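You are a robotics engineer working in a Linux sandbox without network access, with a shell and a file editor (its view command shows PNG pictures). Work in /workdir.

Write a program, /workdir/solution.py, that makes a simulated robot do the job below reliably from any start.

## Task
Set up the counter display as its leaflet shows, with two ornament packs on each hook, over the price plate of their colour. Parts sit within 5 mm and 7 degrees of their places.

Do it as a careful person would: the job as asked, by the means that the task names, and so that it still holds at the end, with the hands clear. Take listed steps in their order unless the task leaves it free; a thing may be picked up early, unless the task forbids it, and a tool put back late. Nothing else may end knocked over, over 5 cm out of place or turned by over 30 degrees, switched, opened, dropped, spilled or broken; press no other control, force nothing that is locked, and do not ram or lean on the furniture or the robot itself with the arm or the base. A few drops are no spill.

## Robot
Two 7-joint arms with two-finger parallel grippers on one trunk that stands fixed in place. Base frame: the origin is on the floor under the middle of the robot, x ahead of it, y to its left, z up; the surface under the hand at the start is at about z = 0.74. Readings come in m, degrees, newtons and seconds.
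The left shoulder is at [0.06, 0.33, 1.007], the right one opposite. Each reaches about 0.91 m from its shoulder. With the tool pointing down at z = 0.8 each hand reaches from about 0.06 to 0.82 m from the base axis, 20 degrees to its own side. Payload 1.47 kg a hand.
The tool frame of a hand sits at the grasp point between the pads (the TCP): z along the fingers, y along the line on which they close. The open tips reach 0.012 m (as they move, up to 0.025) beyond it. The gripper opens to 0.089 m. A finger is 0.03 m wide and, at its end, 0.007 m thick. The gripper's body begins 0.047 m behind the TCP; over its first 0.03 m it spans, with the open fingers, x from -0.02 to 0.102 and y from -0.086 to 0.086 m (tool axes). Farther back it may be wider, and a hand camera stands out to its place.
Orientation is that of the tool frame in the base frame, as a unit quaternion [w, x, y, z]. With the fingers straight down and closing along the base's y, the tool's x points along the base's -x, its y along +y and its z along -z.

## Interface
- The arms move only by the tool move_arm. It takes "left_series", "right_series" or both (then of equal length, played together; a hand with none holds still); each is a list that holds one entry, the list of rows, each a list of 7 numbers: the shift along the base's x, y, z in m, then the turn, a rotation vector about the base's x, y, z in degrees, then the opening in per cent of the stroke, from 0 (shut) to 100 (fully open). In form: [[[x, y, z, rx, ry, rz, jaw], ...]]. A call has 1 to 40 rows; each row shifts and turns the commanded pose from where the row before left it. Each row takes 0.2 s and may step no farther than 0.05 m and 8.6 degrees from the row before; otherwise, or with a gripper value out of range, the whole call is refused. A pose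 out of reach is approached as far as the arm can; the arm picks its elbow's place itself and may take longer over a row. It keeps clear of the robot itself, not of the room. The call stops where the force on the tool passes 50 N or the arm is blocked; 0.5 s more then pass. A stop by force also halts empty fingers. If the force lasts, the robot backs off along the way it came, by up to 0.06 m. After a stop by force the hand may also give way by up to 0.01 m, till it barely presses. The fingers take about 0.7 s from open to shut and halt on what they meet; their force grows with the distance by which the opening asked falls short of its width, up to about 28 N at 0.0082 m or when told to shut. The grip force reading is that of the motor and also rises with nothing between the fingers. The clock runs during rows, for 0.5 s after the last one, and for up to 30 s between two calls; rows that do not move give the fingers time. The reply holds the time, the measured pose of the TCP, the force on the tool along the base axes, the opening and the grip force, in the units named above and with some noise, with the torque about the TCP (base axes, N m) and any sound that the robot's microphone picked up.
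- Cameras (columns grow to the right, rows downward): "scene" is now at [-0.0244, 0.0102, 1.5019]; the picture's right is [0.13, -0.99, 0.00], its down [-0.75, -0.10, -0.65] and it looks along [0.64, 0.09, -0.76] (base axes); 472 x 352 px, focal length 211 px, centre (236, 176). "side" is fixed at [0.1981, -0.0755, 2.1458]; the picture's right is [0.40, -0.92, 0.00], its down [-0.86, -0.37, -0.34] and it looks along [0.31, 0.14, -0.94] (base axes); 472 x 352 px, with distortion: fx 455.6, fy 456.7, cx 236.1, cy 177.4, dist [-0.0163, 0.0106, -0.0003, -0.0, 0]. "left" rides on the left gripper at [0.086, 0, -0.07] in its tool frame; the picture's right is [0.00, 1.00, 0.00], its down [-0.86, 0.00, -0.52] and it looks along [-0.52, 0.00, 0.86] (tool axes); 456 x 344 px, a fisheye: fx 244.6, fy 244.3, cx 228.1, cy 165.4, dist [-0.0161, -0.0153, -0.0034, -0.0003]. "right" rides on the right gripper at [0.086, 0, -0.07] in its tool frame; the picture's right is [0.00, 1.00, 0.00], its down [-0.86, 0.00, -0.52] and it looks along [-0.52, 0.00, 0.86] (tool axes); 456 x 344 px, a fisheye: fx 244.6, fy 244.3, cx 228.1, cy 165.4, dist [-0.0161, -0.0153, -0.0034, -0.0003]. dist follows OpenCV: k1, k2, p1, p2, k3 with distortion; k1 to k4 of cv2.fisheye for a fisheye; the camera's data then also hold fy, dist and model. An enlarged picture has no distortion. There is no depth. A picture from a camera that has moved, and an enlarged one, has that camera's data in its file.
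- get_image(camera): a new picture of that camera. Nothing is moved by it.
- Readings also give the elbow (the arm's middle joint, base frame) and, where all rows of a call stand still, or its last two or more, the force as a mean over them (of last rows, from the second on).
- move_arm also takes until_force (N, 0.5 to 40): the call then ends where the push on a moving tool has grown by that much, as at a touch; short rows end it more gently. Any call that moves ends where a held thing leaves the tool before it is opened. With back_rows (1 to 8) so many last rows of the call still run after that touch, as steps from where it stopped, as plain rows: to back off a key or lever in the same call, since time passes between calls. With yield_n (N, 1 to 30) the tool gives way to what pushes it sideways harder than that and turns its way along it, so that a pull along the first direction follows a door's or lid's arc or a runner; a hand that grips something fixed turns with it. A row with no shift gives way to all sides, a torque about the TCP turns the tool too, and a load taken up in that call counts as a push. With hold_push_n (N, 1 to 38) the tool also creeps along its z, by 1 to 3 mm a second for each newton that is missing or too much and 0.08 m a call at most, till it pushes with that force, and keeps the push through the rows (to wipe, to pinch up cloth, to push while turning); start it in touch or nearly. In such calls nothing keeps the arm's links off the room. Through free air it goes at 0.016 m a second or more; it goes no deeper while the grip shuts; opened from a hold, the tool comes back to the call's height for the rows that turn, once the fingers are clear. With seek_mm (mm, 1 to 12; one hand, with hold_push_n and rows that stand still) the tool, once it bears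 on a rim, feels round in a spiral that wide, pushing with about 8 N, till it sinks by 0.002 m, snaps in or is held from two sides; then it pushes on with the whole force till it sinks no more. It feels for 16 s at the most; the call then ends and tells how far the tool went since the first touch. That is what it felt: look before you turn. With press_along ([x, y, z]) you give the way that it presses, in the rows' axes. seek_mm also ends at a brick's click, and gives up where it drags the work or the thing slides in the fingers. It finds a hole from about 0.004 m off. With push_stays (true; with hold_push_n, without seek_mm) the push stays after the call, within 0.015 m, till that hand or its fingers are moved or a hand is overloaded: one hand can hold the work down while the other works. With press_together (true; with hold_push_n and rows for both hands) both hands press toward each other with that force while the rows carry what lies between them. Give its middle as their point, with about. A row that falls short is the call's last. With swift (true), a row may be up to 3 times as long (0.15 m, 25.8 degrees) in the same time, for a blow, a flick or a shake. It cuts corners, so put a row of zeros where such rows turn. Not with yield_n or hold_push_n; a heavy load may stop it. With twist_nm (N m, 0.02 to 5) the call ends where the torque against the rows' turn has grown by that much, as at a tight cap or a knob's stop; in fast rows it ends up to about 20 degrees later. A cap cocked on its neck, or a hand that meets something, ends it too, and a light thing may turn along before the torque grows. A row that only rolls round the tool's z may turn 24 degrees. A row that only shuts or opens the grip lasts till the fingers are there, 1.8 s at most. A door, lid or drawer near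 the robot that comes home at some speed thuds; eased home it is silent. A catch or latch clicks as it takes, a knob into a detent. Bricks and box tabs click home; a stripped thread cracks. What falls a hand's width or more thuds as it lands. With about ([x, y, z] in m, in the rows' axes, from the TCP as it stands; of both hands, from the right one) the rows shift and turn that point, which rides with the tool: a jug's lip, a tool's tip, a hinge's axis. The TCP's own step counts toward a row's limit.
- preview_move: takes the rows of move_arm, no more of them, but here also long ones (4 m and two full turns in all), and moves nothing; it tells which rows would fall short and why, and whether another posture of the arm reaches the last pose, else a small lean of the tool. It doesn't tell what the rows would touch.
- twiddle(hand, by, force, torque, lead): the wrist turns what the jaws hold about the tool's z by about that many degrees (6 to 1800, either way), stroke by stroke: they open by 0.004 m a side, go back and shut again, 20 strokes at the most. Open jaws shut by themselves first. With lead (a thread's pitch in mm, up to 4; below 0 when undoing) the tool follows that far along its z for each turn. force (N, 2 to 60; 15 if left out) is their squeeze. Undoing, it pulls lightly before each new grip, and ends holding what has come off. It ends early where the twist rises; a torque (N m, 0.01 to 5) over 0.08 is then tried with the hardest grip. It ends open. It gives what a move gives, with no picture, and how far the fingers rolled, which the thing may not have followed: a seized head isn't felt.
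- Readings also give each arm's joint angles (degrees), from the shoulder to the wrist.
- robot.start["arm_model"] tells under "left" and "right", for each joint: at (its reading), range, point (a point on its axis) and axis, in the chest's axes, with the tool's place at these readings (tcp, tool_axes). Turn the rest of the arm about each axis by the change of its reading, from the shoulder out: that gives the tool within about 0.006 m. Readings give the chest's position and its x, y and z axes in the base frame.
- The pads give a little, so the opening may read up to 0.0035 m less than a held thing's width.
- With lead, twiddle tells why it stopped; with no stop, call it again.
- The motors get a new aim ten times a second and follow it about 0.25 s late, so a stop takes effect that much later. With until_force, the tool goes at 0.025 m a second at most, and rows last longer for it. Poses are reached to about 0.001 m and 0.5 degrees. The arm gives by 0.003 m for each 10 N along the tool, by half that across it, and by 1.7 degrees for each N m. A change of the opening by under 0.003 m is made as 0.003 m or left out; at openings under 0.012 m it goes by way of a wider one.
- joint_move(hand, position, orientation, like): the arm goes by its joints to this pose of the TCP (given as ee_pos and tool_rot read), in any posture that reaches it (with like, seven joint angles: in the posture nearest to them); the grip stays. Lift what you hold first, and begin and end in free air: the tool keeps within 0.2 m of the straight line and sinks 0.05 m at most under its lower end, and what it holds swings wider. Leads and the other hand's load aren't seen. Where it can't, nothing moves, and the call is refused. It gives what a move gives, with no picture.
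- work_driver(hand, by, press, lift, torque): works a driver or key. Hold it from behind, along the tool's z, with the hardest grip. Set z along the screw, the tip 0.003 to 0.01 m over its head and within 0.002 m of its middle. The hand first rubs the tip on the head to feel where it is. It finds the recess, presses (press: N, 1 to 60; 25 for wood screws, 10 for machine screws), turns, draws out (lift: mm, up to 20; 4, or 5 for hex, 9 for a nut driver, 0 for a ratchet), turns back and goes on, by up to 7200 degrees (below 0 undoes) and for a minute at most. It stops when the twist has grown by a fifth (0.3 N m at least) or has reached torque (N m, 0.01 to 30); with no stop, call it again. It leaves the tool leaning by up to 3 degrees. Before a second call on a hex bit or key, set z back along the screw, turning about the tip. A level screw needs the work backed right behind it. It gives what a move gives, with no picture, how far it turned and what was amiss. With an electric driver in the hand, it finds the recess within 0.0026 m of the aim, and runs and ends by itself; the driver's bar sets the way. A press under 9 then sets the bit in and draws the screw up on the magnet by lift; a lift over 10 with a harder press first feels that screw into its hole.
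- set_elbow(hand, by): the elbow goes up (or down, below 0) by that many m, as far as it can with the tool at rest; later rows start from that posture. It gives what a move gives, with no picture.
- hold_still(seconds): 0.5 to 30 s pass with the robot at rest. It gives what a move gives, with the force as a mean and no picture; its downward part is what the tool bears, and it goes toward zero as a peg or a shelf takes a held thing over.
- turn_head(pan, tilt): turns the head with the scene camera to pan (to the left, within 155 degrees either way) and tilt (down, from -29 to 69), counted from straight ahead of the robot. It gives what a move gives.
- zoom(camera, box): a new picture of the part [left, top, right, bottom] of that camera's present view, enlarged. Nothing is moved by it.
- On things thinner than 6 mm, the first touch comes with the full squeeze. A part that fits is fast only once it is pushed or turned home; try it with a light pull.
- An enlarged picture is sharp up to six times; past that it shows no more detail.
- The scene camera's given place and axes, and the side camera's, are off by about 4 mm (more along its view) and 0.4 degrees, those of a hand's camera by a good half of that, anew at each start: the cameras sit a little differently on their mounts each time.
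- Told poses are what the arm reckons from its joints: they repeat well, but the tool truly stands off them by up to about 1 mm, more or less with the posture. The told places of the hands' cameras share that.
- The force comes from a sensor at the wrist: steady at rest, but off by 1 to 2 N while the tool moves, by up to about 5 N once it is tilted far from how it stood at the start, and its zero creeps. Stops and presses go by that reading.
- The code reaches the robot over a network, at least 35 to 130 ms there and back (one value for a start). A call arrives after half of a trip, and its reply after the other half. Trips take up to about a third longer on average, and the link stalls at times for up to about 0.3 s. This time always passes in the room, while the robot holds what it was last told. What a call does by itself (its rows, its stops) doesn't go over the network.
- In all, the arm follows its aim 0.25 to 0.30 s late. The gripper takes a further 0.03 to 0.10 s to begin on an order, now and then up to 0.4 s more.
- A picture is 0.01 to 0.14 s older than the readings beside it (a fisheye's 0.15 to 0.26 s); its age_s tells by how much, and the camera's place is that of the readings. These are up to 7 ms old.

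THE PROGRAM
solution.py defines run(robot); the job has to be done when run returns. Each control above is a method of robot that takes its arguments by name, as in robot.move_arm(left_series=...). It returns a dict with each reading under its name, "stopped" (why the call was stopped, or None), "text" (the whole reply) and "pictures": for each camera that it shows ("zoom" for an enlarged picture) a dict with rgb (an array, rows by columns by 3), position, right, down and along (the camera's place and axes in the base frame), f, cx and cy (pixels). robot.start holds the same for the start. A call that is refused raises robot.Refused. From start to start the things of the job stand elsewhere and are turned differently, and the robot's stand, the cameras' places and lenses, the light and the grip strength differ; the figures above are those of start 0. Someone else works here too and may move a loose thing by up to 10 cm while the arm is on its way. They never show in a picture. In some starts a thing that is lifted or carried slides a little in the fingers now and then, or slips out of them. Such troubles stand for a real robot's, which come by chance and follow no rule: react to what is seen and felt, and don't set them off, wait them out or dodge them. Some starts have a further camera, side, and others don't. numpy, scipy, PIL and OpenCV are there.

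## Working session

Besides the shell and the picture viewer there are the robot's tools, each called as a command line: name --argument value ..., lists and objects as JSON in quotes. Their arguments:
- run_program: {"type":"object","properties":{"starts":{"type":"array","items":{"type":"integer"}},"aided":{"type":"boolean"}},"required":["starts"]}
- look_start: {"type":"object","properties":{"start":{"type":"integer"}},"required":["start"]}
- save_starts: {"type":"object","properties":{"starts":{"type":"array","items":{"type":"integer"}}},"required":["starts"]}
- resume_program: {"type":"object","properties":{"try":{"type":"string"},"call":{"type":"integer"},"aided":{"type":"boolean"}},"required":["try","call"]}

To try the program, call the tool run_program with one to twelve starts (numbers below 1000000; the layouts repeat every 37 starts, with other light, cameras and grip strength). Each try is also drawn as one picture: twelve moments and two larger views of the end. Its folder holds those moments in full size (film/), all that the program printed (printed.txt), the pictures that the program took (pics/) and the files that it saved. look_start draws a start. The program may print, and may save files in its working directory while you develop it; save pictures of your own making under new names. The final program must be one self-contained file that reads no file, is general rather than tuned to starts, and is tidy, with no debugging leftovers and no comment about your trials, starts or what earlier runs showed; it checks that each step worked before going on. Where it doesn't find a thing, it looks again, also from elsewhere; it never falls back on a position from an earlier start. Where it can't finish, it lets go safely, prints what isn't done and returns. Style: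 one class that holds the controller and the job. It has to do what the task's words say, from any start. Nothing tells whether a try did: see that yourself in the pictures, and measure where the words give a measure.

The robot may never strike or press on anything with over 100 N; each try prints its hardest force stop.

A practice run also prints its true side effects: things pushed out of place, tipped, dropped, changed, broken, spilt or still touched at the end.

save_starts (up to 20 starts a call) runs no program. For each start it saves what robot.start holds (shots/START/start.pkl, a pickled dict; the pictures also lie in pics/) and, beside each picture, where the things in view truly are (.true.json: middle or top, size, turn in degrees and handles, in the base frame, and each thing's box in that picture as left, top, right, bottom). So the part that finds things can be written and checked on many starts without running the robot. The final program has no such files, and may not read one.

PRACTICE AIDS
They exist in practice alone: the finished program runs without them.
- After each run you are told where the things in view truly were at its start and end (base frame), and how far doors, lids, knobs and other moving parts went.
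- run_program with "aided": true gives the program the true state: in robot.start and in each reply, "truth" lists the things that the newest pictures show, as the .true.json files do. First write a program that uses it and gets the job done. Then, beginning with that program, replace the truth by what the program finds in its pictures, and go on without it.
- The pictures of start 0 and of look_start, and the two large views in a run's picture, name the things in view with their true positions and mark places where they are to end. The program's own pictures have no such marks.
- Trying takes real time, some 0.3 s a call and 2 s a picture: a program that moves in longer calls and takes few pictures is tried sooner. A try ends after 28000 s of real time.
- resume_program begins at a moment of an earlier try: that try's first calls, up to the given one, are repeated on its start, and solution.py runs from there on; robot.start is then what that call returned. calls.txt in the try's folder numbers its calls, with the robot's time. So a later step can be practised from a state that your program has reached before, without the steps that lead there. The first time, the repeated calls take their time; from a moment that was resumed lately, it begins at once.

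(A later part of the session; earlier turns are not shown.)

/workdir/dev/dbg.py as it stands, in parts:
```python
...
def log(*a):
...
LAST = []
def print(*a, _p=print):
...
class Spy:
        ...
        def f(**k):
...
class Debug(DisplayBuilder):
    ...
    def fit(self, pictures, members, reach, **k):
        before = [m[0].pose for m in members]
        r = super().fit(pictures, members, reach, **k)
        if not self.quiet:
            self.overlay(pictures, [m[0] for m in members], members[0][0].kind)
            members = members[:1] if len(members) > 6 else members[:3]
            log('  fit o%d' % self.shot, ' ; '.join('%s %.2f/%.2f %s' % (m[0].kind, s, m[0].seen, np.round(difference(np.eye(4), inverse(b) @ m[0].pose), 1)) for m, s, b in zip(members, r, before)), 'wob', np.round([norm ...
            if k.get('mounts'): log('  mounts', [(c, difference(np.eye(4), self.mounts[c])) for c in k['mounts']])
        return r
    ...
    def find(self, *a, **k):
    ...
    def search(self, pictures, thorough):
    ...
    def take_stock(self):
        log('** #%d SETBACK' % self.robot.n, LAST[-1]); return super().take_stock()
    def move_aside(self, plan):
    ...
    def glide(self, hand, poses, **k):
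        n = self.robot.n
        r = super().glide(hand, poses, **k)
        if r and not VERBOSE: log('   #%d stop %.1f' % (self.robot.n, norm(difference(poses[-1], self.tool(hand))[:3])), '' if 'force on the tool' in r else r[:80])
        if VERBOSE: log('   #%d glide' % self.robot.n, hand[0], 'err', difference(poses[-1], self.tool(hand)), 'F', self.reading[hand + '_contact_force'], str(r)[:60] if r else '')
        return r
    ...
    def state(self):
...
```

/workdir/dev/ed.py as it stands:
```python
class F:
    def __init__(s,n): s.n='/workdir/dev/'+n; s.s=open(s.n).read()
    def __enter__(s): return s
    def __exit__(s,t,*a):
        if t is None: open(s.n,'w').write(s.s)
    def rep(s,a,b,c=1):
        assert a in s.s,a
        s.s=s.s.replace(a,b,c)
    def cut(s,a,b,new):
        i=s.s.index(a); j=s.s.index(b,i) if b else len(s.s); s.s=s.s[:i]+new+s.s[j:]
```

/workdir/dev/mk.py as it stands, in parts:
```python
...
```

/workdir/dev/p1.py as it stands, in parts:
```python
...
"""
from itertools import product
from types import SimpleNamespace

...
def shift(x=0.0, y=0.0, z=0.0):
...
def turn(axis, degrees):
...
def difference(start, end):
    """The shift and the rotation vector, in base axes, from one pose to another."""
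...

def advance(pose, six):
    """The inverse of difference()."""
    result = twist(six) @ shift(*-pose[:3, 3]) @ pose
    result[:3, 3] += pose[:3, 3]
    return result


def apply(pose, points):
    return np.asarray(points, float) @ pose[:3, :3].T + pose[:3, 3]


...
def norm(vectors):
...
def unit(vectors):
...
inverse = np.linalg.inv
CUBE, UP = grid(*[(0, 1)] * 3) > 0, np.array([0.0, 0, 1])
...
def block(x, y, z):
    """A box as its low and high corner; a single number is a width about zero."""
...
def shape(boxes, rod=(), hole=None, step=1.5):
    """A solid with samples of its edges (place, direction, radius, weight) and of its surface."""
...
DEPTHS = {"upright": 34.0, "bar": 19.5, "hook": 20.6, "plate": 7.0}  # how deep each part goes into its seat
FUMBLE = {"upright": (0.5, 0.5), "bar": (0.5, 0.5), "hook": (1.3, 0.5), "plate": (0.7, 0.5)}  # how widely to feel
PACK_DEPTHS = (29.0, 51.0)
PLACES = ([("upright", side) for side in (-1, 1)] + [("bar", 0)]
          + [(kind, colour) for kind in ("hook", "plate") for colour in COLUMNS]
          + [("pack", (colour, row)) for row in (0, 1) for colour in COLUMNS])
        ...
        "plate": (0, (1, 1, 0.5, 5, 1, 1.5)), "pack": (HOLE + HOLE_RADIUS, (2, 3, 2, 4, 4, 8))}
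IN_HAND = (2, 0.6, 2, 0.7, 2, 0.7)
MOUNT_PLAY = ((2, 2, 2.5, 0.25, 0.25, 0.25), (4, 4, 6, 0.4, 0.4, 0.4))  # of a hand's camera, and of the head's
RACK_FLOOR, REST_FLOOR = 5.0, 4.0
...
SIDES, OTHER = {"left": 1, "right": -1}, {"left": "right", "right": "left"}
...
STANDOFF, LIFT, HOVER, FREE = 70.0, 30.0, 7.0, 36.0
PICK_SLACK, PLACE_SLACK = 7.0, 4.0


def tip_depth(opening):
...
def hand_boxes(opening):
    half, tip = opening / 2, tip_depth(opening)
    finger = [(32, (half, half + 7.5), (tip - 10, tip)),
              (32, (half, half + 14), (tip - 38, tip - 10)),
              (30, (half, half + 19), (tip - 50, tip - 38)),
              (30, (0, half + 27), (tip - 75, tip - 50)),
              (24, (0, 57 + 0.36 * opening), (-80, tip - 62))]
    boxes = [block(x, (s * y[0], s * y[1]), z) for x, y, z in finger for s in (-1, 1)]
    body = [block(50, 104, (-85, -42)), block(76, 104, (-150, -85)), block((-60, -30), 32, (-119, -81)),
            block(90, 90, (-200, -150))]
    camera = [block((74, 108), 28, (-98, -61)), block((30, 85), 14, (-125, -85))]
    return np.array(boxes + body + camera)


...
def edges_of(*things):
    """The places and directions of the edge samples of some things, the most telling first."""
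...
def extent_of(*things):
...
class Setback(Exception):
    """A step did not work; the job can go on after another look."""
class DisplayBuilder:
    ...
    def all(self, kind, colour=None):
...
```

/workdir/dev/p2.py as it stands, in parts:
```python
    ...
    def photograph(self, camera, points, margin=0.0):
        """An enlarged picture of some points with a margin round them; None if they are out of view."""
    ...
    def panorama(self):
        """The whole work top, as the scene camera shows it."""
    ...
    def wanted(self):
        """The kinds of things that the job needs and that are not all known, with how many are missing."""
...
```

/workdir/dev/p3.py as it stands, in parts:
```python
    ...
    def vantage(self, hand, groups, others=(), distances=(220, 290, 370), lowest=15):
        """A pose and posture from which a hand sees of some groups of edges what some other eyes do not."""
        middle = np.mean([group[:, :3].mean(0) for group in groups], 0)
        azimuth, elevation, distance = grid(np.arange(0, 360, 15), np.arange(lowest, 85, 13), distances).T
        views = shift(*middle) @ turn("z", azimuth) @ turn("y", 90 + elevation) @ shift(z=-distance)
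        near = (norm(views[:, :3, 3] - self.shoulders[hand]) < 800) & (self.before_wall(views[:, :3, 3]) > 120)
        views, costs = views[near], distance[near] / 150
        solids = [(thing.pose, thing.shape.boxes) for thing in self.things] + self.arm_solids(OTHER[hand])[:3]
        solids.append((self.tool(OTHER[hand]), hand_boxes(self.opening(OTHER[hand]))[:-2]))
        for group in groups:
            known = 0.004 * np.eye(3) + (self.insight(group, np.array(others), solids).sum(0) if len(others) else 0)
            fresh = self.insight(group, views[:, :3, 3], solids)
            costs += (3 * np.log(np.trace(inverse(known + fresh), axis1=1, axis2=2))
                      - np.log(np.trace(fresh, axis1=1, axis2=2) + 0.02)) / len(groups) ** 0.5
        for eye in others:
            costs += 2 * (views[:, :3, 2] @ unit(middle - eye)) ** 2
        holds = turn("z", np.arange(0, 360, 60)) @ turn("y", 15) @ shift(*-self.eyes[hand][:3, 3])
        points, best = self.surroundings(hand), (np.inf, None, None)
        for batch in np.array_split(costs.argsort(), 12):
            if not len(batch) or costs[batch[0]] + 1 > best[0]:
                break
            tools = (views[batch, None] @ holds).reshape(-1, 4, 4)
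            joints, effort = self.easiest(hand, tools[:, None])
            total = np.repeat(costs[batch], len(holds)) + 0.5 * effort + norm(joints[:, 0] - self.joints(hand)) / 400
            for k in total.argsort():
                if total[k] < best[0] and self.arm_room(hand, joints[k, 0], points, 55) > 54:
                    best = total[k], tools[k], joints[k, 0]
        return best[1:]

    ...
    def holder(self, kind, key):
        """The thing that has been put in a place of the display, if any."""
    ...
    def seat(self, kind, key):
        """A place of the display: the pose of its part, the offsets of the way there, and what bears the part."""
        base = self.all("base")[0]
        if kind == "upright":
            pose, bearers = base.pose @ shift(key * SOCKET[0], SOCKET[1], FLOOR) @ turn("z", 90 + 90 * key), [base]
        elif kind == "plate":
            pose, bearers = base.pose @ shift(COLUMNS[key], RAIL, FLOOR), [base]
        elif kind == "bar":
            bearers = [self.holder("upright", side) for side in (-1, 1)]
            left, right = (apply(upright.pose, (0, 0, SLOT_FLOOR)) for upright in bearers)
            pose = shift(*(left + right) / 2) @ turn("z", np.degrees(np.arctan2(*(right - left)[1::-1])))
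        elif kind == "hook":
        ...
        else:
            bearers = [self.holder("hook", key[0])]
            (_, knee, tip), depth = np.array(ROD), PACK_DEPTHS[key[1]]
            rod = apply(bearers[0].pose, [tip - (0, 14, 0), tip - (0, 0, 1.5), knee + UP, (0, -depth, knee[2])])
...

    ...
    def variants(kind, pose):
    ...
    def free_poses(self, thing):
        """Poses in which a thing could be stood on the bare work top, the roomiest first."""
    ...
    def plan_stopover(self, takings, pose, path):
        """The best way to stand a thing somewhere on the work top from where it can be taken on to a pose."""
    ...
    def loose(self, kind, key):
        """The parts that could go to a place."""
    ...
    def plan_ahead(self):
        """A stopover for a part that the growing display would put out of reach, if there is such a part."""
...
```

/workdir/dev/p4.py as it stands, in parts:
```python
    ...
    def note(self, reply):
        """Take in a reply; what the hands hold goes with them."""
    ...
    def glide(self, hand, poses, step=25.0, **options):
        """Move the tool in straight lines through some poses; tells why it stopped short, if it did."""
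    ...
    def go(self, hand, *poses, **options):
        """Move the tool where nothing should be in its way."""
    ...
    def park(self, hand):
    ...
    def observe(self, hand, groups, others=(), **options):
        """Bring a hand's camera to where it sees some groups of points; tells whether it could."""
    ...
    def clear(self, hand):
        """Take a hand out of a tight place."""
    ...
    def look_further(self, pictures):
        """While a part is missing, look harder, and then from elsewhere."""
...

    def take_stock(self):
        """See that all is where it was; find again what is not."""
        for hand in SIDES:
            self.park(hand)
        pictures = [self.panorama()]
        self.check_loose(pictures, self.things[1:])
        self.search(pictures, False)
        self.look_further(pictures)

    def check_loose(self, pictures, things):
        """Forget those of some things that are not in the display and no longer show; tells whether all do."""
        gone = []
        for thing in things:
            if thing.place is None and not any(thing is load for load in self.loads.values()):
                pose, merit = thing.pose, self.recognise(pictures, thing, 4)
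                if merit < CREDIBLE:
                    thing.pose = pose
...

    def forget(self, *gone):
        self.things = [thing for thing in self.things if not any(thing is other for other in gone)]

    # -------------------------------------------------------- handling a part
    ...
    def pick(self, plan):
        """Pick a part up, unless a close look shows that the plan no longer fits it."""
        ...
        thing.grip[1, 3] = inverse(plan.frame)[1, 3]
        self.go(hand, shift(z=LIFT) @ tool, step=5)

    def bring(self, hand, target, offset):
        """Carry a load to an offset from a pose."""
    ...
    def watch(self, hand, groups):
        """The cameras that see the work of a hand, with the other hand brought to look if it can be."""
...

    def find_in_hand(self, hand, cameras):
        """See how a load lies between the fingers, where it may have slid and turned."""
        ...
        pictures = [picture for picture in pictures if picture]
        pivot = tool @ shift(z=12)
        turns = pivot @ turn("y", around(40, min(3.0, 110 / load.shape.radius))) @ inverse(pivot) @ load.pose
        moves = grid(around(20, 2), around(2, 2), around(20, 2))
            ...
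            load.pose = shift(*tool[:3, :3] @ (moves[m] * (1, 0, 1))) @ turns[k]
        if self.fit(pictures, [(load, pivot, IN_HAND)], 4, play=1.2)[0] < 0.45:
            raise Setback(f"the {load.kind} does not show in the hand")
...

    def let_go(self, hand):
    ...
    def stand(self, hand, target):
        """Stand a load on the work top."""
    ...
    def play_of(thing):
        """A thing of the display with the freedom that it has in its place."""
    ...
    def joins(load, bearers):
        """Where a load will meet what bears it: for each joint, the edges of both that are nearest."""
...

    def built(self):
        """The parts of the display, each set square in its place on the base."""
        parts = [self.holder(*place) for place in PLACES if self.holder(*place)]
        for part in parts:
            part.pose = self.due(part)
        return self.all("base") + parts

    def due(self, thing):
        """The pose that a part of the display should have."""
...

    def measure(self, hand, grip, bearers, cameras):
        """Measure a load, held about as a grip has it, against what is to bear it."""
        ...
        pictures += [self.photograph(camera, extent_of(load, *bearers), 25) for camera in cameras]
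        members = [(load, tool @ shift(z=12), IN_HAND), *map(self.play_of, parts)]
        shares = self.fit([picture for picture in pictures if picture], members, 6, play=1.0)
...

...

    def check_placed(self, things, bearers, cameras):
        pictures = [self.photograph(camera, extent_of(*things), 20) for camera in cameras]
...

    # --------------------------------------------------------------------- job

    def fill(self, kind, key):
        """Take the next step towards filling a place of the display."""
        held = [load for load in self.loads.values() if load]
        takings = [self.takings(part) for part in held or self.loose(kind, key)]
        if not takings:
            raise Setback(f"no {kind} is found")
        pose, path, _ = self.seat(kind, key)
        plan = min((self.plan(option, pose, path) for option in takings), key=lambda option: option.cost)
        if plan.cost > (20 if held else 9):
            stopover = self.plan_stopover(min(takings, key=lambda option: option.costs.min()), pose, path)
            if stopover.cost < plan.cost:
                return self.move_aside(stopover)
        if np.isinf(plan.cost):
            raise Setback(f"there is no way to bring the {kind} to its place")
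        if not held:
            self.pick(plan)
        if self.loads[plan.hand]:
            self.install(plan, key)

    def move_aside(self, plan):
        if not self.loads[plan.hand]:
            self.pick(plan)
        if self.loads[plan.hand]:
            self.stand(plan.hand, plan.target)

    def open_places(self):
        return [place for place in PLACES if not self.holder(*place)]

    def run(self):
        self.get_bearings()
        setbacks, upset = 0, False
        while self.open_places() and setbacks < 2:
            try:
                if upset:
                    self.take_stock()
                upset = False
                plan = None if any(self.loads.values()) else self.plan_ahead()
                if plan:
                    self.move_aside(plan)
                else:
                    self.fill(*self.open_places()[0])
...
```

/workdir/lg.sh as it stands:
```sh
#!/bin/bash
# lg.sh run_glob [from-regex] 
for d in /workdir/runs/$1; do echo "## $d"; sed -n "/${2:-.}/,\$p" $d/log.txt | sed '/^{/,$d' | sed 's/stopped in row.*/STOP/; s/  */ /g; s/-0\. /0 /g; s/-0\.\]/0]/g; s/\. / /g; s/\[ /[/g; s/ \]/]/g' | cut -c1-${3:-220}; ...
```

View /workdir/v/a.png

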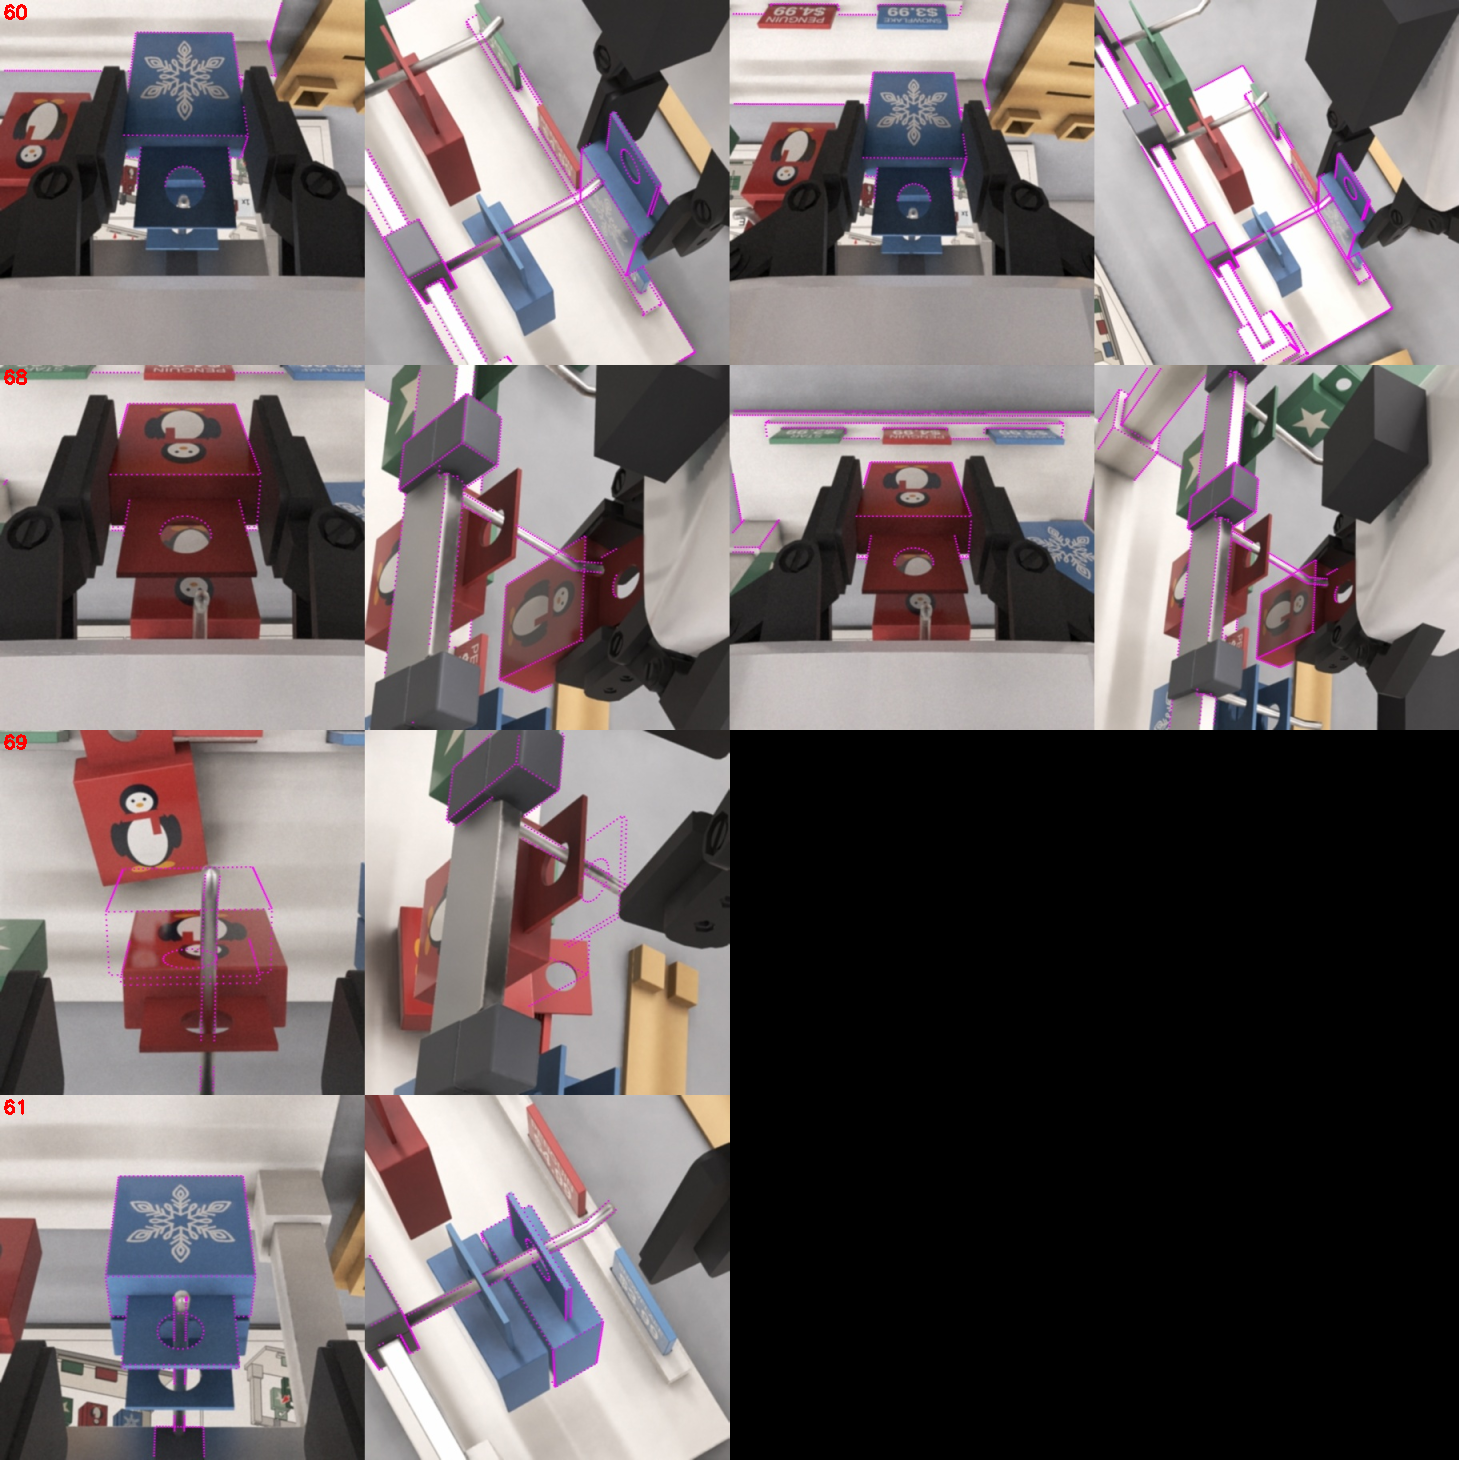

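```bash
cd /workdir; sed -n 627,634p runs/017_start10/calls.txt; head -3 runs/017_start10/calls.txt; cat > solution.py <<'EOF'
def run(robot):
    print(robot.start['text'][:500])
    robot.zoom(camera='right', box=[128, 140, 328, 340])
    robot.zoom(camera='left', box=[148, 50, 308, 210])
    robot.zoom(camera='scene', box=[200, 130, 300, 205])
EOF
```

```text
627 986.9 s zoom
628 987.0 s zoom
629 991.3 s move_arm
630 992.7 s move_arm
631 993.4 s move_arm
632 994.6 s move_arm
633 998.0 s move_arm
634 998.0 s zoom
1 5.0 s joint_move
2 8.4 s joint_move
3 9.6 s turn_head
```

resume_program --try "017_start10" --call 630

```text
start 10: the program ran to its end; ended at 993 s after 3 calls; force stops 0; side effects: stand red is still touched; picture: runs/018_start10/film.png
truly, at the start (base frame, m): display base middle [0.437, -0.092, 0.763], turned -90.0 degrees; slotted upright middle [0.531, 0.166, 0.82], turned -98.0 degrees; slotted upright middle [0.522, 0.097, 0.82], turned 82.0 degrees; notched crossbar middle [0.23, -0.031, 0.751], turned 91.0 degrees; bar hook middle [0.41, 0.283, 0.755], turned -176.0 degrees; snowflake ornament pack middle [0.464, -0.289, 0.778], turned -107.0 degrees; snowflake ornament pack middle [0.49, -0.428, 0.778], turned -46.0 degrees; price plate middle [0.443, 0.143, 0.76], turned -98.0 degrees; bar hook middle [0.271, 0.235, 0.755], turned 54.0 degrees; penguin ornament pack middle [0.714, -0.35, 0.778], turned -83.0 degrees; penguin ornament pack middle [0.373, -0.307, 0.778], turned -35.0 degrees; price plate middle [0.482, 0.137, 0.76], turned -98.0 degrees; bar hook middle [0.547, 0.241, 0.755], turned -98.0 degrees; star ornament pack middle [0.551, -0.101, 0.778], turned -162.0 degrees; star ornament pack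 middle [0.32, -0.36, 0.778], turned -176.0 degrees; price plate middle [0.403, 0.148, 0.76], turned -98.0 degrees
truly, at the end (base frame, m): display base middle [0.437, -0.092, 0.763], turned -90.0 degrees; slotted upright middle [0.476, 0.036, 0.827], turned -90.0 degrees; slotted upright middle [0.477, -0.22, 0.827], turned 90.0 degrees; notched crossbar middle [0.477, -0.092, 0.893], turned -90.0 degrees; bar hook middle [0.442, -0.017, 0.897], turned -90.0 degrees; snowflake ornament pack middle [0.428, -0.017, 0.852], turned 91.0 degrees; snowflake ornament pack middle [0.447, -0.017, 0.854], turned 91.0 degrees; price plate middle [0.382, -0.017, 0.767], turned -90.0 degrees; bar hook middle [0.442, -0.167, 0.897], turned -90.0 degrees; penguin ornament pack middle [0.421, -0.097, 0.85], turned 91.0 degrees; penguin ornament pack middle [0.45, -0.093, 0.854], turned 91.0 degrees; price plate middle [0.382, -0.093, 0.767], turned 90.0 degrees; bar hook middle [0.442, -0.093, 0.897], turned -90.0 degrees; star ornament pack middle [0.449, -0.167, 0.854], turned 90.0 degrees; star ornament pack middle [0.32, -0.36, 0.778], turned -176.0 degrees; price plate middle [0.382, -0.167, 0.767], turned -89.0 degrees
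time_s: 992.7
left_ee_pos: [0.4998, 0.07, 0.9866]
left_tool_rot: [0.481, 0.723, -0.494, 0.042]
left_contact_force: [0.4, -0.5, -0.1]
left_ft_torque: [0.03, 0.0, -0.12]
left_opening: 0.0699
left_gripper_force: 0.0
left_joint angles: [1.7, 19.9, 7.7, 101.2, 50.1, 87.8, -74.9]
left_elbow: [0.2079, 0.319, 1.2649]
right_ee_pos: [0.4172, -0.0967, 0.8641]
right_tool_rot: [-0.128, -0.007, 0.992, 0.004]
right_contact_force: [-0.2, 0.3, 0.3]
right_ft_torque: [-0.07, -0.04, 0.02]
right_opening: 0.0437
righ
```

```bash
cd /workdir; python3 - <<'EOF'
import cv2,glob,numpy as np
fs=sorted(glob.glob('/workdir/runs/018_start10/pics/*.png'),key=lambda f:int(f.split('/')[-1].split('_')[0]))
print(fs)
cv2.imwrite('/workdir/v/a.png',np.hstack([cv2.resize(cv2.imread(f),(456,456)) for f in fs[-3:]]))
EOF
```

```text
['/workdir/runs/018_start10/pics/685_zoom.png', '/workdir/runs/018_start10/pics/686_zoom.png', '/workdir/runs/018_start10/pics/687_zoom.png']
```

View /workdir/v/a.png

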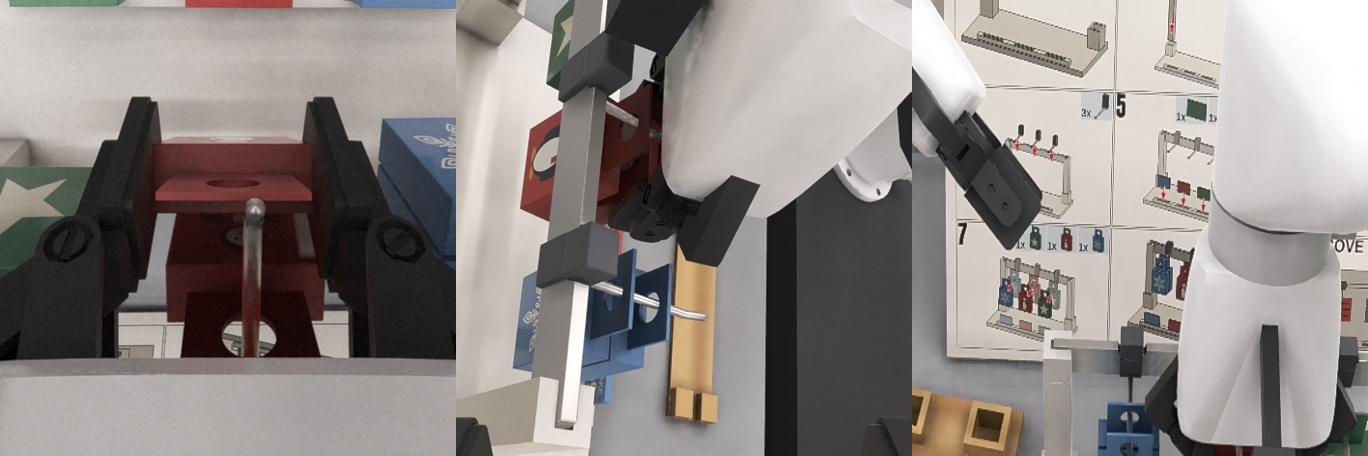

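```bash
cd /workdir; for s in 0 10 24; do ./lg.sh "014_start$s" "bar 0" 230 | sed -n '1,/hook blue/p' | head -22; done; grep -n "bar" runs/014_start0/log.txt | head -3 | cut -c1-80
```

```text
## /workdir/runs/014_start0
== #144 t214 cpu58 real333 bar 0
 pick left bar [480 122 744.] w 6 tilt 15 cost 2.4 tcp [-2 0 36.]
 fit o14 bar 0.85/0.44 [-0.1 -0.5 0 0 0 0.1] wob [0.6]
 #154 grip l 0 6.0 27.3
 fit o15 bar 0.78/0.92 [0 0.4 -1 0.5 0 -0.1] wob [0.3 0.5]
 fit o16 bar 0.82/1.52 [-0.4 0.9 -0.6 2.1 -0.1 0] ; upright 0.89/1.03 [-0.6 0 0 0.4 0.2 0.5] ; upright 0.85/1.17 [-0.3 -0.3 -0.2 -0.3 -0.1 -0.1] wob [1.7 0.2 1.7 0.2 0.4 0.2]
 #176 stop 20.4 
 #179 stop 20.4 
 #182 stop 18.1 
 #183 stop 10.5 
 #186 stop 12.0 
 #187 stop 10.2 
 #190 stop 10.0 
 #191 stop 10.3 
 #194 stop 10.7 
 #195 stop 10.3 
 fit o17 bar 0.61/1.43 [-1.7 -0.8 4.9 -0.3 2.3 -0.1] ; upright 0.92/1.04 [-0.5 0 -0.1 0.3 -0.1 0.5] ; upright 0.48/1.16 [-0.2 -1.2 -0.7 -2.4 1.6 -0.8] wob [5 1.4 2.1 3.5 1.9 3.5]
** #204 SETBACK the bar and its place do not show as they should
search o18 False missing [] weak []
== #222 t321 cpu69 real541 bar 0
 fit o19 bar 0.84/0.98 [0.5 1.3 0.6 2.1 -0.4 0] wob [0.6 0.6]
## /workdir/runs/014_start10
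== #154 t232 cpu79 real382 bar 0
 pick right bar [230 -31 740.] w 6 tilt 0 cost 4.4 tcp [0 0 33.]
 fit o16 bar 0.97/0.70 [-1.8 0.9 0 0 0 0] wob [0.2]
 #166 grip r 0 6.0 22.7
 fit o17 bar 0.92/0.90 [0.1 -0.6 -1.1 -1.2 0.3 0.2] wob [1.2 1.2]
 fit o18 bar 0.93/1.46 [1.1 -0.4 0.2 -1.1 0.4 0] ; upright 0.93/0.88 [-0.7 -0.5 -0.2 -0.1 -0.2 0.3] ; upright 0.88/1.29 [0.1 -0.5 0.2 -0.1 -0.3 -0.2] wob [0.9 1.1 2.4 1.3 1 1.1]
 #187 stop 1.3 
 fit o19 bar 0.89/1.27 [-0.4 0.2 -0.2 -0.9 0 0.1] ; upright 0.88/0.90 [-0.7 -0.2 0.1 -0.1 0.2 -0.2] ; upright 0.87/0.84 [-1 0.5 0 0.4 0.7 0.5] wob [1 0.9]
 misfit [('bar', array([0.6, 0.7]))]
== #192 t296 cpu89 real482 hook blue
## /workdir/runs/014_start24
== #157 t222 cpu63 real351 bar 0
 pick right bar [567 -21 744.] w 6 tilt 60 cost 5.5 tcp [-14 0 31.]
 fit o14 bar 0.87/0.38 [1.1 0.7 0 0 0 -0.1] wob [0.2]
 #170 grip r 0 6.1000000000000005 23.5
 fit o15 bar 0.81/0.78 [1 -0.2 -0.3 -0.1 0.1 0.3] wob [0.9 1.5]
 fit o16 bar 0.88/1.30 [1.7 -0.3 -0.1 -0.5 0 0.4] ; upright 0.86/1.54 [-0.3 0.3 -0.2 0 0 -0.5] ; upright 0.77/1.01 [-0.2 -0.1 -0.1 -0.3 -0.3 0] wob [1 1.8 2 2 0.9]
 fit o17 bar 0.85/1.11 [0.6 1 0 -0.1 0 0.2] ; upright 0.82/0.74 [-0.5 0.4 -0.1 -0.1 -0.1 0.2] ; upright 0.79/0.46 [-0.6 0.7 -0.1 0.6 0 0.4] wob [1.6 1.3]
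 misfit [('bar', array([0.6, 0.1]))]
== #196 t285 cpu72 real436 hook blue
25:== #144 t214 cpu58 real333 bar 0
26: pick left bar [480. 122. 744.] w 6 tilt 15 cost 2.4 tcp [-2.  0. 36.]
27:  fit o14 bar 0.85/0.44 [-0.1 -0.5 -0.   0.   0.   0.1] wob [0.6]
```

```bash
cd /workdir; python3 - <<'EOF'
import cv2,numpy as np
im=cv2.imread('/workdir/runs/014_start0/o016_bar.jpg'); print(im.shape)
w=im.shape[1]//6
t=[im[:,i*w:(i+1)*w] for i in range(6)]
cv2.imwrite('/workdir/v/a.png',np.vstack([np.hstack(t[:3]),np.hstack(t[3:])]))
EOF
```

```text
(456, 2736, 3)
```

View /workdir/v/a.png

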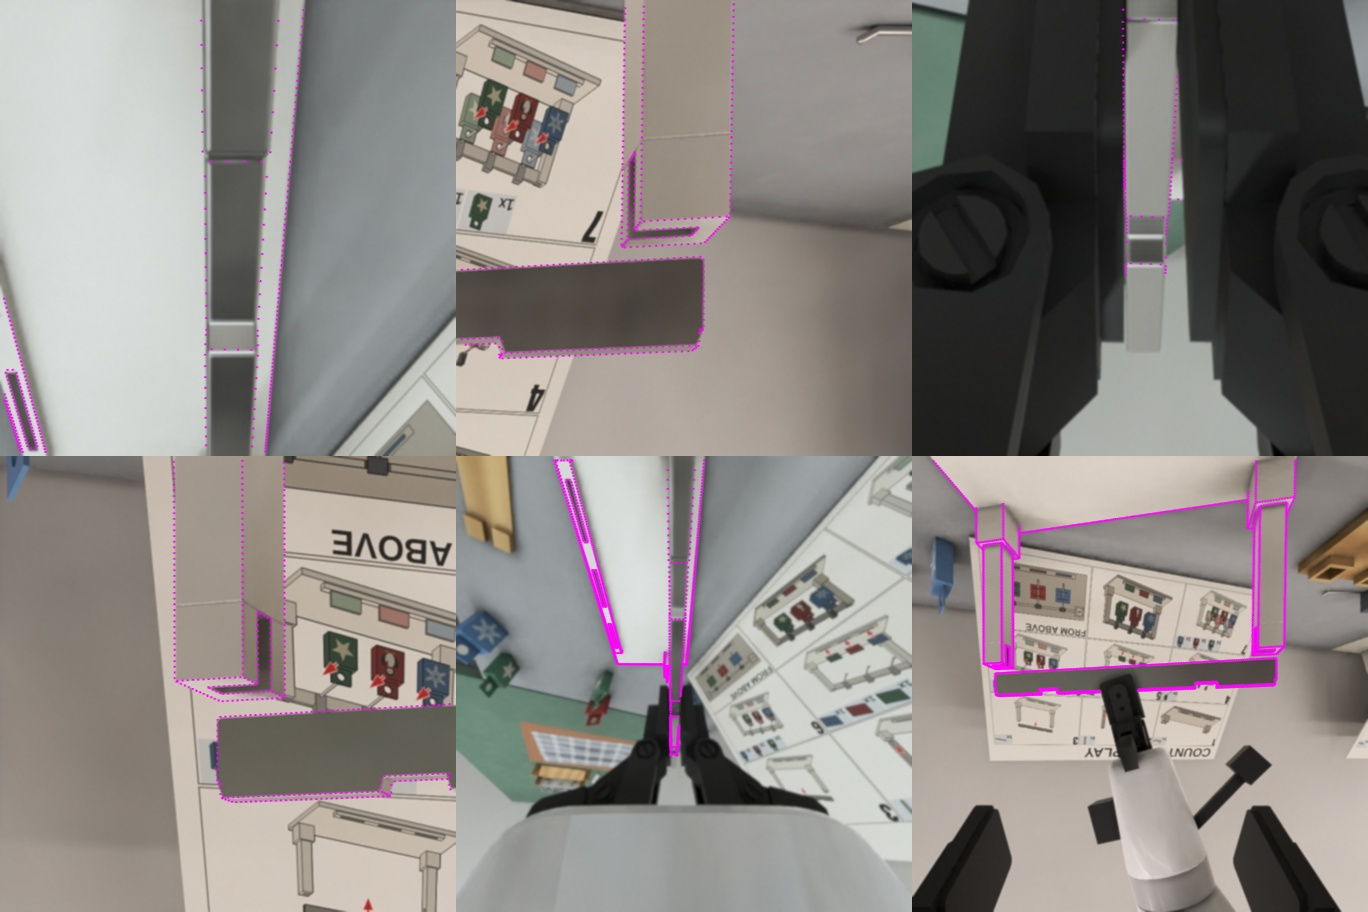

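```bash
cd /workdir/dev; grep -h "^END" ../runs/014*/log.txt; python3 - <<'EOF'
from ed import F
with F('p1.py') as f:
    f.rep("body = [block(50, 104, (-85, -42)), block(76, 104, (-150, -85)), block((-60, -30), 32, (-119, -81)),\n            block(90, 90, (-200, -150))]",
          "body = [block(40, 104, (-70, -45)), block(56, 104, (-90, -70)), block(76, 104, (-150, -90)),\n            block((-60, -30), 32, (-119, -81)), block(90, 90, (-200, -150))]")
    f.cut('FUMBLE = {', 'PACK_DEPTHS', '''ENTERED = {"upright": 30.0, "bar": 14.0, "hook": 13.0, "plate": 4.5}  # so near to home, it is past the mouth
# How widely to feel for the mouth: along the part's x and y, and about its z.
FUMBLE = {"upright": (0.5, 0.5, 0.5), "bar": (0.5, 0.4, 0.15), "hook": (1.0, 0.5, 0.7), "plate": (0.6, 0.5, 0.3)}
''')
    f.rep("IN_HAND = (2, 0.6, 2, 0.7, 2, 0.7)\n", "")
    f.cut("def advance(", "def apply(", "")
    f.rep("from itertools import product\n", "from collections import Counter\nfrom itertools import product\n")
    f.rep("PICK_SLACK, PLACE_SLACK = 7.0, 4.0\n", "PICK_SLACK, PLACE_SLACK = 7.0, 4.0\nTRIES = 12  # steps that may be spent on one place of the display\n")
with F('p3.py') as f:
    f.rep("views, costs = views[near], distance[near] / 150", "views, costs = views[near], distance[near] / 150 + 0.5 * self.chance.random(near.sum())")
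with F('p4.py') as f:
    f.cut("    def take_stock(self):", "    def check_loose(", '''    def take_stock(self):
        """See that all is where it was; find again what is not."""
        for hand in SIDES:
            self.park(hand)
        pictures, base = [self.panorama()], self.all("base")[0]
        if not self.check_loose(pictures, [base]):
            self.find(pictures[0], pictures, "base", "white", 1, self.over_top)
            if not self.all("base"):
                self.things.append(base)
                raise Setback("the base is not found")
        self.check_built(pictures, self.built()[1:])
        self.check_loose(pictures, [thing for thing in self.things if thing.kind not in ("leaflet", "base")])
        self.search(pictures, False)
        self.look_further(pictures)

''')
    f.rep('''        self.things = [thing for thing in self.things if not any(thing is other for other in gone)]
''', '''        """Strike some things off, together with the parts of the display that they bore."""
        for place in PLACES:
            part = self.holder(*place)
            if part and any(bearer is other for bearer in self.seat(*place)[2] for other in gone if other.place is not None):
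                gone += (part,)
        self.things = [thing for thing in self.things if not any(thing is other for other in gone)]
''')
    f.rep("self.go(hand, shift(z=LIFT) @ tool, step=5)", "self.go(hand, shift(z=max(LIFT, DEPTHS.get(thing.kind, 0) + HOVER)) @ tool, step=5)")
    f.rep('''    def find_in_hand(self''', '''    def in_hand(self, hand):
        """A load with the freedom that it has between the fingers; the thinner it is, the flatter it lies."""
        load = self.loads[hand]
        lean = min(0.7, load.width / 40)
        return load, self.tool(hand) @ shift(z=12), (2, 0.6, 2, lean, 2, lean)

    def find_in_hand(self''')
    f.rep("        pivot = tool @ shift(z=12)\n", "        pivot = self.in_hand(hand)[1]\n")
    f.rep("[(load, pivot, IN_HAND)]", "[self.in_hand(hand)]")
    f.rep("members = [(load, tool @ shift(z=12), IN_HAND), *map", "members = [self.in_hand(hand), *map")
    f.cut("    def measure(self", "    # --------------------------------------------------------------------- job", '''    def measure(self, hand, bearers, cameras):
        """Measure a load against what is to bear it."""
        load, parts = self.loads[hand], self.built()
        parts = bearers + [part for part in parts[:4] if not any(part is bearer for bearer in bearers)]
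        pictures = [self.photograph(camera, np.vstack(join)[:, :3], 10)
                    for join, camera in product(self.joins(load, bearers), cameras)]
        pictures += [self.photograph(camera, extent_of(load, *bearers), 25) for camera in cameras]
        members = [self.in_hand(hand), *map(self.play_of, parts)]
        shares = self.fit([picture for picture in pictures if picture], members, 6, play=1.0)
        if shares[:1 + len(bearers)].min() < 0.5:
            raise Setback(f"the {load.kind} and its place do not show as they should")
        load.grip = inverse(self.tool(hand)) @ load.pose

    def aim(self, plan, key, offset=(0, 0, 0), dither=np.eye(4)):
        """The pose of the tool that has its load at an offset from its place."""
        kind = plan.thing.kind
        target = self.variants(kind, self.seat(kind, key)[0])[plan.variant]
        return shift(*offset) @ target @ dither @ inverse(plan.thing.grip)

    def insert(self, plan, key):
        """Feel for the mouth of a seat, round where it was seen, and push the load home; tells whether it went."""
        hand, kind, home = plan.hand, plan.thing.kind, self.aim(plan, key)[2, 3]
        depth = DEPTHS[kind]
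        for attempt in range(6):
            x, y, yaw = self.chance.normal(0, FUMBLE[kind]) * bool(attempt)
            tool = self.aim(plan, key, dither=shift(x, y) @ turn("z", yaw))
            self.go(hand, shift(z=depth + 3) @ tool, step=3, until_force=5)
            self.aims[hand] = self.tool(hand)
            heights = [*np.arange(depth + 2.4, max(ENTERED[kind], depth - 7), -0.6), -1.5]
            self.glide(hand, shift(z=np.array(heights)) @ tool, step=1.5, until_force=1.5)
            if 1 < self.tool(hand)[2, 3] - home < ENTERED[kind]:
                self.glide(hand, [shift(z=-2) @ tool], step=1.0, until_force=7)
            short = self.tool(hand)[2, 3] - home
            if short < 2:
                return True
            give_up = short < ENTERED[kind] or attempt == 5
            self.go(hand, shift(z=depth - short + (2 * HOVER if give_up else 4.5)) @ self.tool(hand), step=4)
            if give_up:
                return False

    def thread(self, plan, key, cameras):
        """Lead a pack along the rod of its hook; tells whether it went, which it has not if the rod has turned it."""
        hand, stations = plan.hand, [self.aim(plan, key, offset) for offset in self.seat("pack", key)[1]]
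        self.aims[hand], threaded = self.tool(hand), False
        try:
            threaded = (not self.glide(hand, stations[:-1], step=3, until_force=2)
                        and self.find_in_hand(hand, cameras) < 6)
        finally:
            if not threaded:
                passed = norm((self.tool(hand) - stations[0])[:3, 3])
                self.go(hand, *[pose for pose in stations[::-1] if norm((pose - stations[0])[:3, 3]) <= passed], step=3)
        if threaded:
            self.glide(hand, stations[-1:], step=1, until_force=1.5)
        return threaded

    def install(self, plan, key):
        """Try to bring the part that a hand holds into its place, and see that it sits there."""
        hand, thing = plan.hand, plan.thing
        _, path, bearers = self.seat(thing.kind, key)
        self.bring(hand, plan.target, path[0] + 6 * unit(path[0] - path[1]))
        cameras = self.watch(hand, [group for join in self.joins(thing, bearers) for group in join])
        if self.find_in_hand(hand, cameras) > 6:
            return
        self.go(hand, self.aim(plan, key, self.seat(thing.kind, key)[1][0]), step=4, until_force=3)
        self.note(self.robot.hold_still(seconds=0.5))
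        self.measure(hand, bearers, cameras)
        if norm(difference(self.tool(hand), self.aim(plan, key, self.seat(thing.kind, key)[1][0]))) > 7:
            return
        if self.thread(plan, key, cameras) if thing.kind == "pack" else self.insert(plan, key):
            thing.place = key
            self.let_go(hand)
            pictures = [self.photograph(camera, extent_of(thing), 20) for camera in cameras]
            if not self.check_built([picture for picture in pictures if picture], [thing, *bearers]):
                raise Setback(f"the {thing.kind} does not sit in its place")

    def misfit(self, thing):
        """How far a part is from its place: the distance of its middle, and the angle."""
        middle = shift(*thing.shape.middle)
        error = difference(self.due(thing) @ middle, thing.pose @ middle)
        return norm(error[:3]), norm(error[3:])

    def check_built(self, pictures, parts):
        """Reopen the places whose parts, among some, have gone or sit askew; tells whether there are none."""
        if not parts:
            return True
        before = len(self.open_places())
        shares = self.fit(pictures, [self.play_of(part) for part in parts], 6, play=1.0)
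        self.forget(*[part for part, share in zip(parts, shares)
                      if part.place is not None and share < 0.35 and part.seen > 0.3])
        last = self.built(square=False)[-1]
        if any(last is part for part in parts) and last.kind in DEPTHS and (np.array(self.misfit(last)) > (4, 7)).any():
            last.place = None
        return len(self.open_places()) == before

    def inspect(self):
        """Look the whole display over; tells whether all its parts are there."""
        parts = self.built()
        hand = "left" if parts[0].pose[1, 3] > 0 else "right"
        self.park(OTHER[hand])
        seeing = self.observe(hand, [edges_of(part) for part in parts[1:]], distances=(300, 370))
        pictures = [self.photograph(hand, extent_of(*parts), 20)] if seeing else []
        self.park(hand)
        return self.check_built([*pictures, self.photograph("scene", extent_of(*parts), 20)], parts)

''')
    f.rep('''    def built(self):
        """The parts of the display, each set square in its place on the base."""
        parts = [self.holder(*place) for place in PLACES if self.holder(*place)]
        for part in parts:
            part.pose = self.due(part)
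''','''    def built(self, square=True):
        """The base and the parts of the display, each set square in its place unless that is not wanted."""
        parts = [self.holder(*place) for place in PLACES if self.holder(*place)]
        for part in parts if square else ():
            part.pose = self.due(part)
''')
    f.cut("    def fill(self, kind, key):", None, '''    def fill(self, kind, key):
        """Take the next step towards filling a place of the display."""
        held = [load for load in self.loads.values() if load]
        if held and not any(held[0] is part for part in self.loose(kind, key)):
            return self.set_down(held[0])
        takings = [self.takings(part) for part in held or self.loose(kind, key)]
        if not takings:
            raise Setback(f"no {kind} is found")
        pose, path, _ = self.seat(kind, key)
        plan = min((self.plan(option, pose, path) for option in takings), key=lambda option: option.cost)
        if plan.cost > (20 if held else 9):
            stopover = self.plan_stopover(min(takings, key=lambda option: option.costs.min()), pose, path)
            if stopover.cost < plan.cost:
                return self.move_aside(stopover)
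        if np.isinf(plan.cost):
            raise Setback(f"there is no way to bring the {kind} to its place")
        if not held:
            self.pick(plan)
        if self.loads[plan.hand]:
            self.install(plan, key)

    def move_aside(self, plan):
        if not self.loads[plan.hand]:
            self.pick(plan)
        if self.loads[plan.hand]:
            self.stand(plan.hand, plan.target)

    def set_down(self, load):
        """Stand a load on any free spot of the work top."""
        for pose in self.free_poses(load):
            plan = self.plan(self.takings(load), pose, np.outer((15, 0), UP))
            if np.isfinite(plan.cost):
                return self.move_aside(plan)
        raise Setback(f"there is no free spot for the {load.kind}")

    def open_places(self):
        return [place for place in PLACES if not self.holder(*place)]

    def step(self):
        """Do the next thing that the job needs; tells whether the job is done."""
        if not self.open_places():
            return self.inspect()
        plan = None if any(self.loads.values()) else self.plan_ahead()
        if plan:
            self.move_aside(plan)
        else:
            self.fill(*self.open_places()[0])
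        return False

    def withdraw(self):
        for load in self.loads.values():
            if load:
                self.set_down(load)
        for hand in SIDES:
            self.park(hand)

    def persist(self, action):
        """Try an action a few times; tells whether it worked."""
        for _ in range(3):
            try:
                action()
                return True
            except Setback as setback:
                print(f"Setback: {setback}.")
        return False

    def run(self):
        if not self.persist(self.get_bearings):
            return print("Not done: nothing is set up, as the work place could not be made out.")
        steps, upset, done = Counter(), False, False
        while not done and max(steps.values(), default=0) < TRIES:
            steps[len(self.open_places())] += 1 + upset
            try:
                if upset:
                    self.take_stock()
                upset, done = False, self.step()
            except Setback as setback:
                print(f"Setback: {setback}.")
                upset = True
        if not self.persist(self.withdraw):
            print("Not done: the hands could not be taken clear.")
        for kind, key in self.open_places():
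            print(f"Not done: the {kind} for place {key}.")
        print("The display is set up." if done else "The display is not finished.")


def run(robot):
    DisplayBuilder(robot).run()
''')
with F('dbg.py') as f:
    f.cut("    def check_placed(", "    def find_in_hand(", '''    def check_built(self, pictures, parts):
        self.all_fit = True
        r = super().check_built(pictures, parts); self.all_fit = False
        log('  misfit', [(t.kind[:2], *np.round(self.misfit(t), 1).tolist()) for t in (parts if len(parts) > 3 else parts[:1]) if t.place is not None and any(t is x for x in self.things)], r)
        return r
    all_fit = False
    def inspect(self):
        pickle.dump(self.state(), open('state%04d.pkl' % self.robot.n, 'wb'))
        log('== #%d t%.0f inspect' % (self.robot.n, self.reading['time_s'])); return super().inspect()
''')
    f.rep("            members = members[:1] if", "            if self.all_fit and len(members) > 3: log('  shares', ' '.join('%s %.2f/%.2f' % (m[0].kind[:2], s, m[0].seen) for m, s in zip(members, r)))\n            members = members[:1] if")
    f.rep("        if r and not VERBOSE: log('   #%d stop %.1f' % (self.robot.n, norm(difference(poses[-1], self.tool(hand))[:3]))", "        if r and not VERBOSE: log('   #%d stop%s %.1f' % (self.robot.n, k.get('until_force', ''), norm(difference(poses[-1], self.tool(hand))[:3]))")
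    f.rep("        log('** #%d SETBACK' % self.robot.n, LAST[-1]); return super().take_stock()", """        log('** #%d SETBACK' % self.robot.n, LAST[-1]); pickle.dump(self.state(), open('upset%04d.pkl' % self.robot.n, 'wb'))
        self.upsets = getattr(self, 'upsets', 0) + 1
        if self.upsets > 3: raise KeyboardInterrupt
        return super().take_stock()""")
EOF
python3 mk.py; grep -n "def free_poses" -A3 p3.py
```

```text
END #308 pics 154 t404 cpu108 real703
END #1075 pics 286 t1309 cpu189 real2439
END #1099 pics 287 t1338 cpu185 real2348
1799 lines
298:    def free_poses(self, thing):
299-        """Poses in which a thing could be stood on the bare work top, the roomiest first."""
300-        points = thin(self.obstacles([thing]), 10)
301-        spots = thin(self.bare, 25)
```

```bash
cd /workdir/dev; python3 - <<'EOF'
from ed import F
with F('p4.py') as f:
    f.rep('''            if not self.check_built([picture for picture in pictures if picture], [thing, *bearers]):
                raise Setback(f"the {thing.kind} does not sit in its place")
''','''            if not self.check_built([picture for picture in pictures if picture], [thing, *bearers]):
                raise Setback(f"the {thing.kind} has not stayed in its place")
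            if thing.kind != "pack" and (np.array(self.misfit(thing)) > (4, 7)).any():
                thing.place = None
                raise Setback(f"the {thing.kind} sits askew")
''')
    f.cut('        """Reopen the places whose', "    def inspect(", '''        """Reopen the places whose parts, among some, no longer show there; tells whether there are none."""
        shares = self.fit(pictures, [self.play_of(part) for part in parts], 6, play=1.0)
        gone = [part for part, share in zip(parts, shares) if part.place is not None and share < 0.35 and part.seen > 0.3]
        self.forget(*gone)
        return not gone

''')
    f.rep("self.check_built(pictures, self.built()[1:])", "self.check_built(pictures, self.built())")
    f.rep('''    def built(self, square=True):
        """The base and the parts of the display, each set square in its place unless that is not wanted."""''','''    def built(self):
        """The base and the parts of the display, each set square in its place."""''')
    f.rep("for part in parts if square else ():","for part in parts:")
EOF
python3 mk.py
```

```text
1796 lines
```

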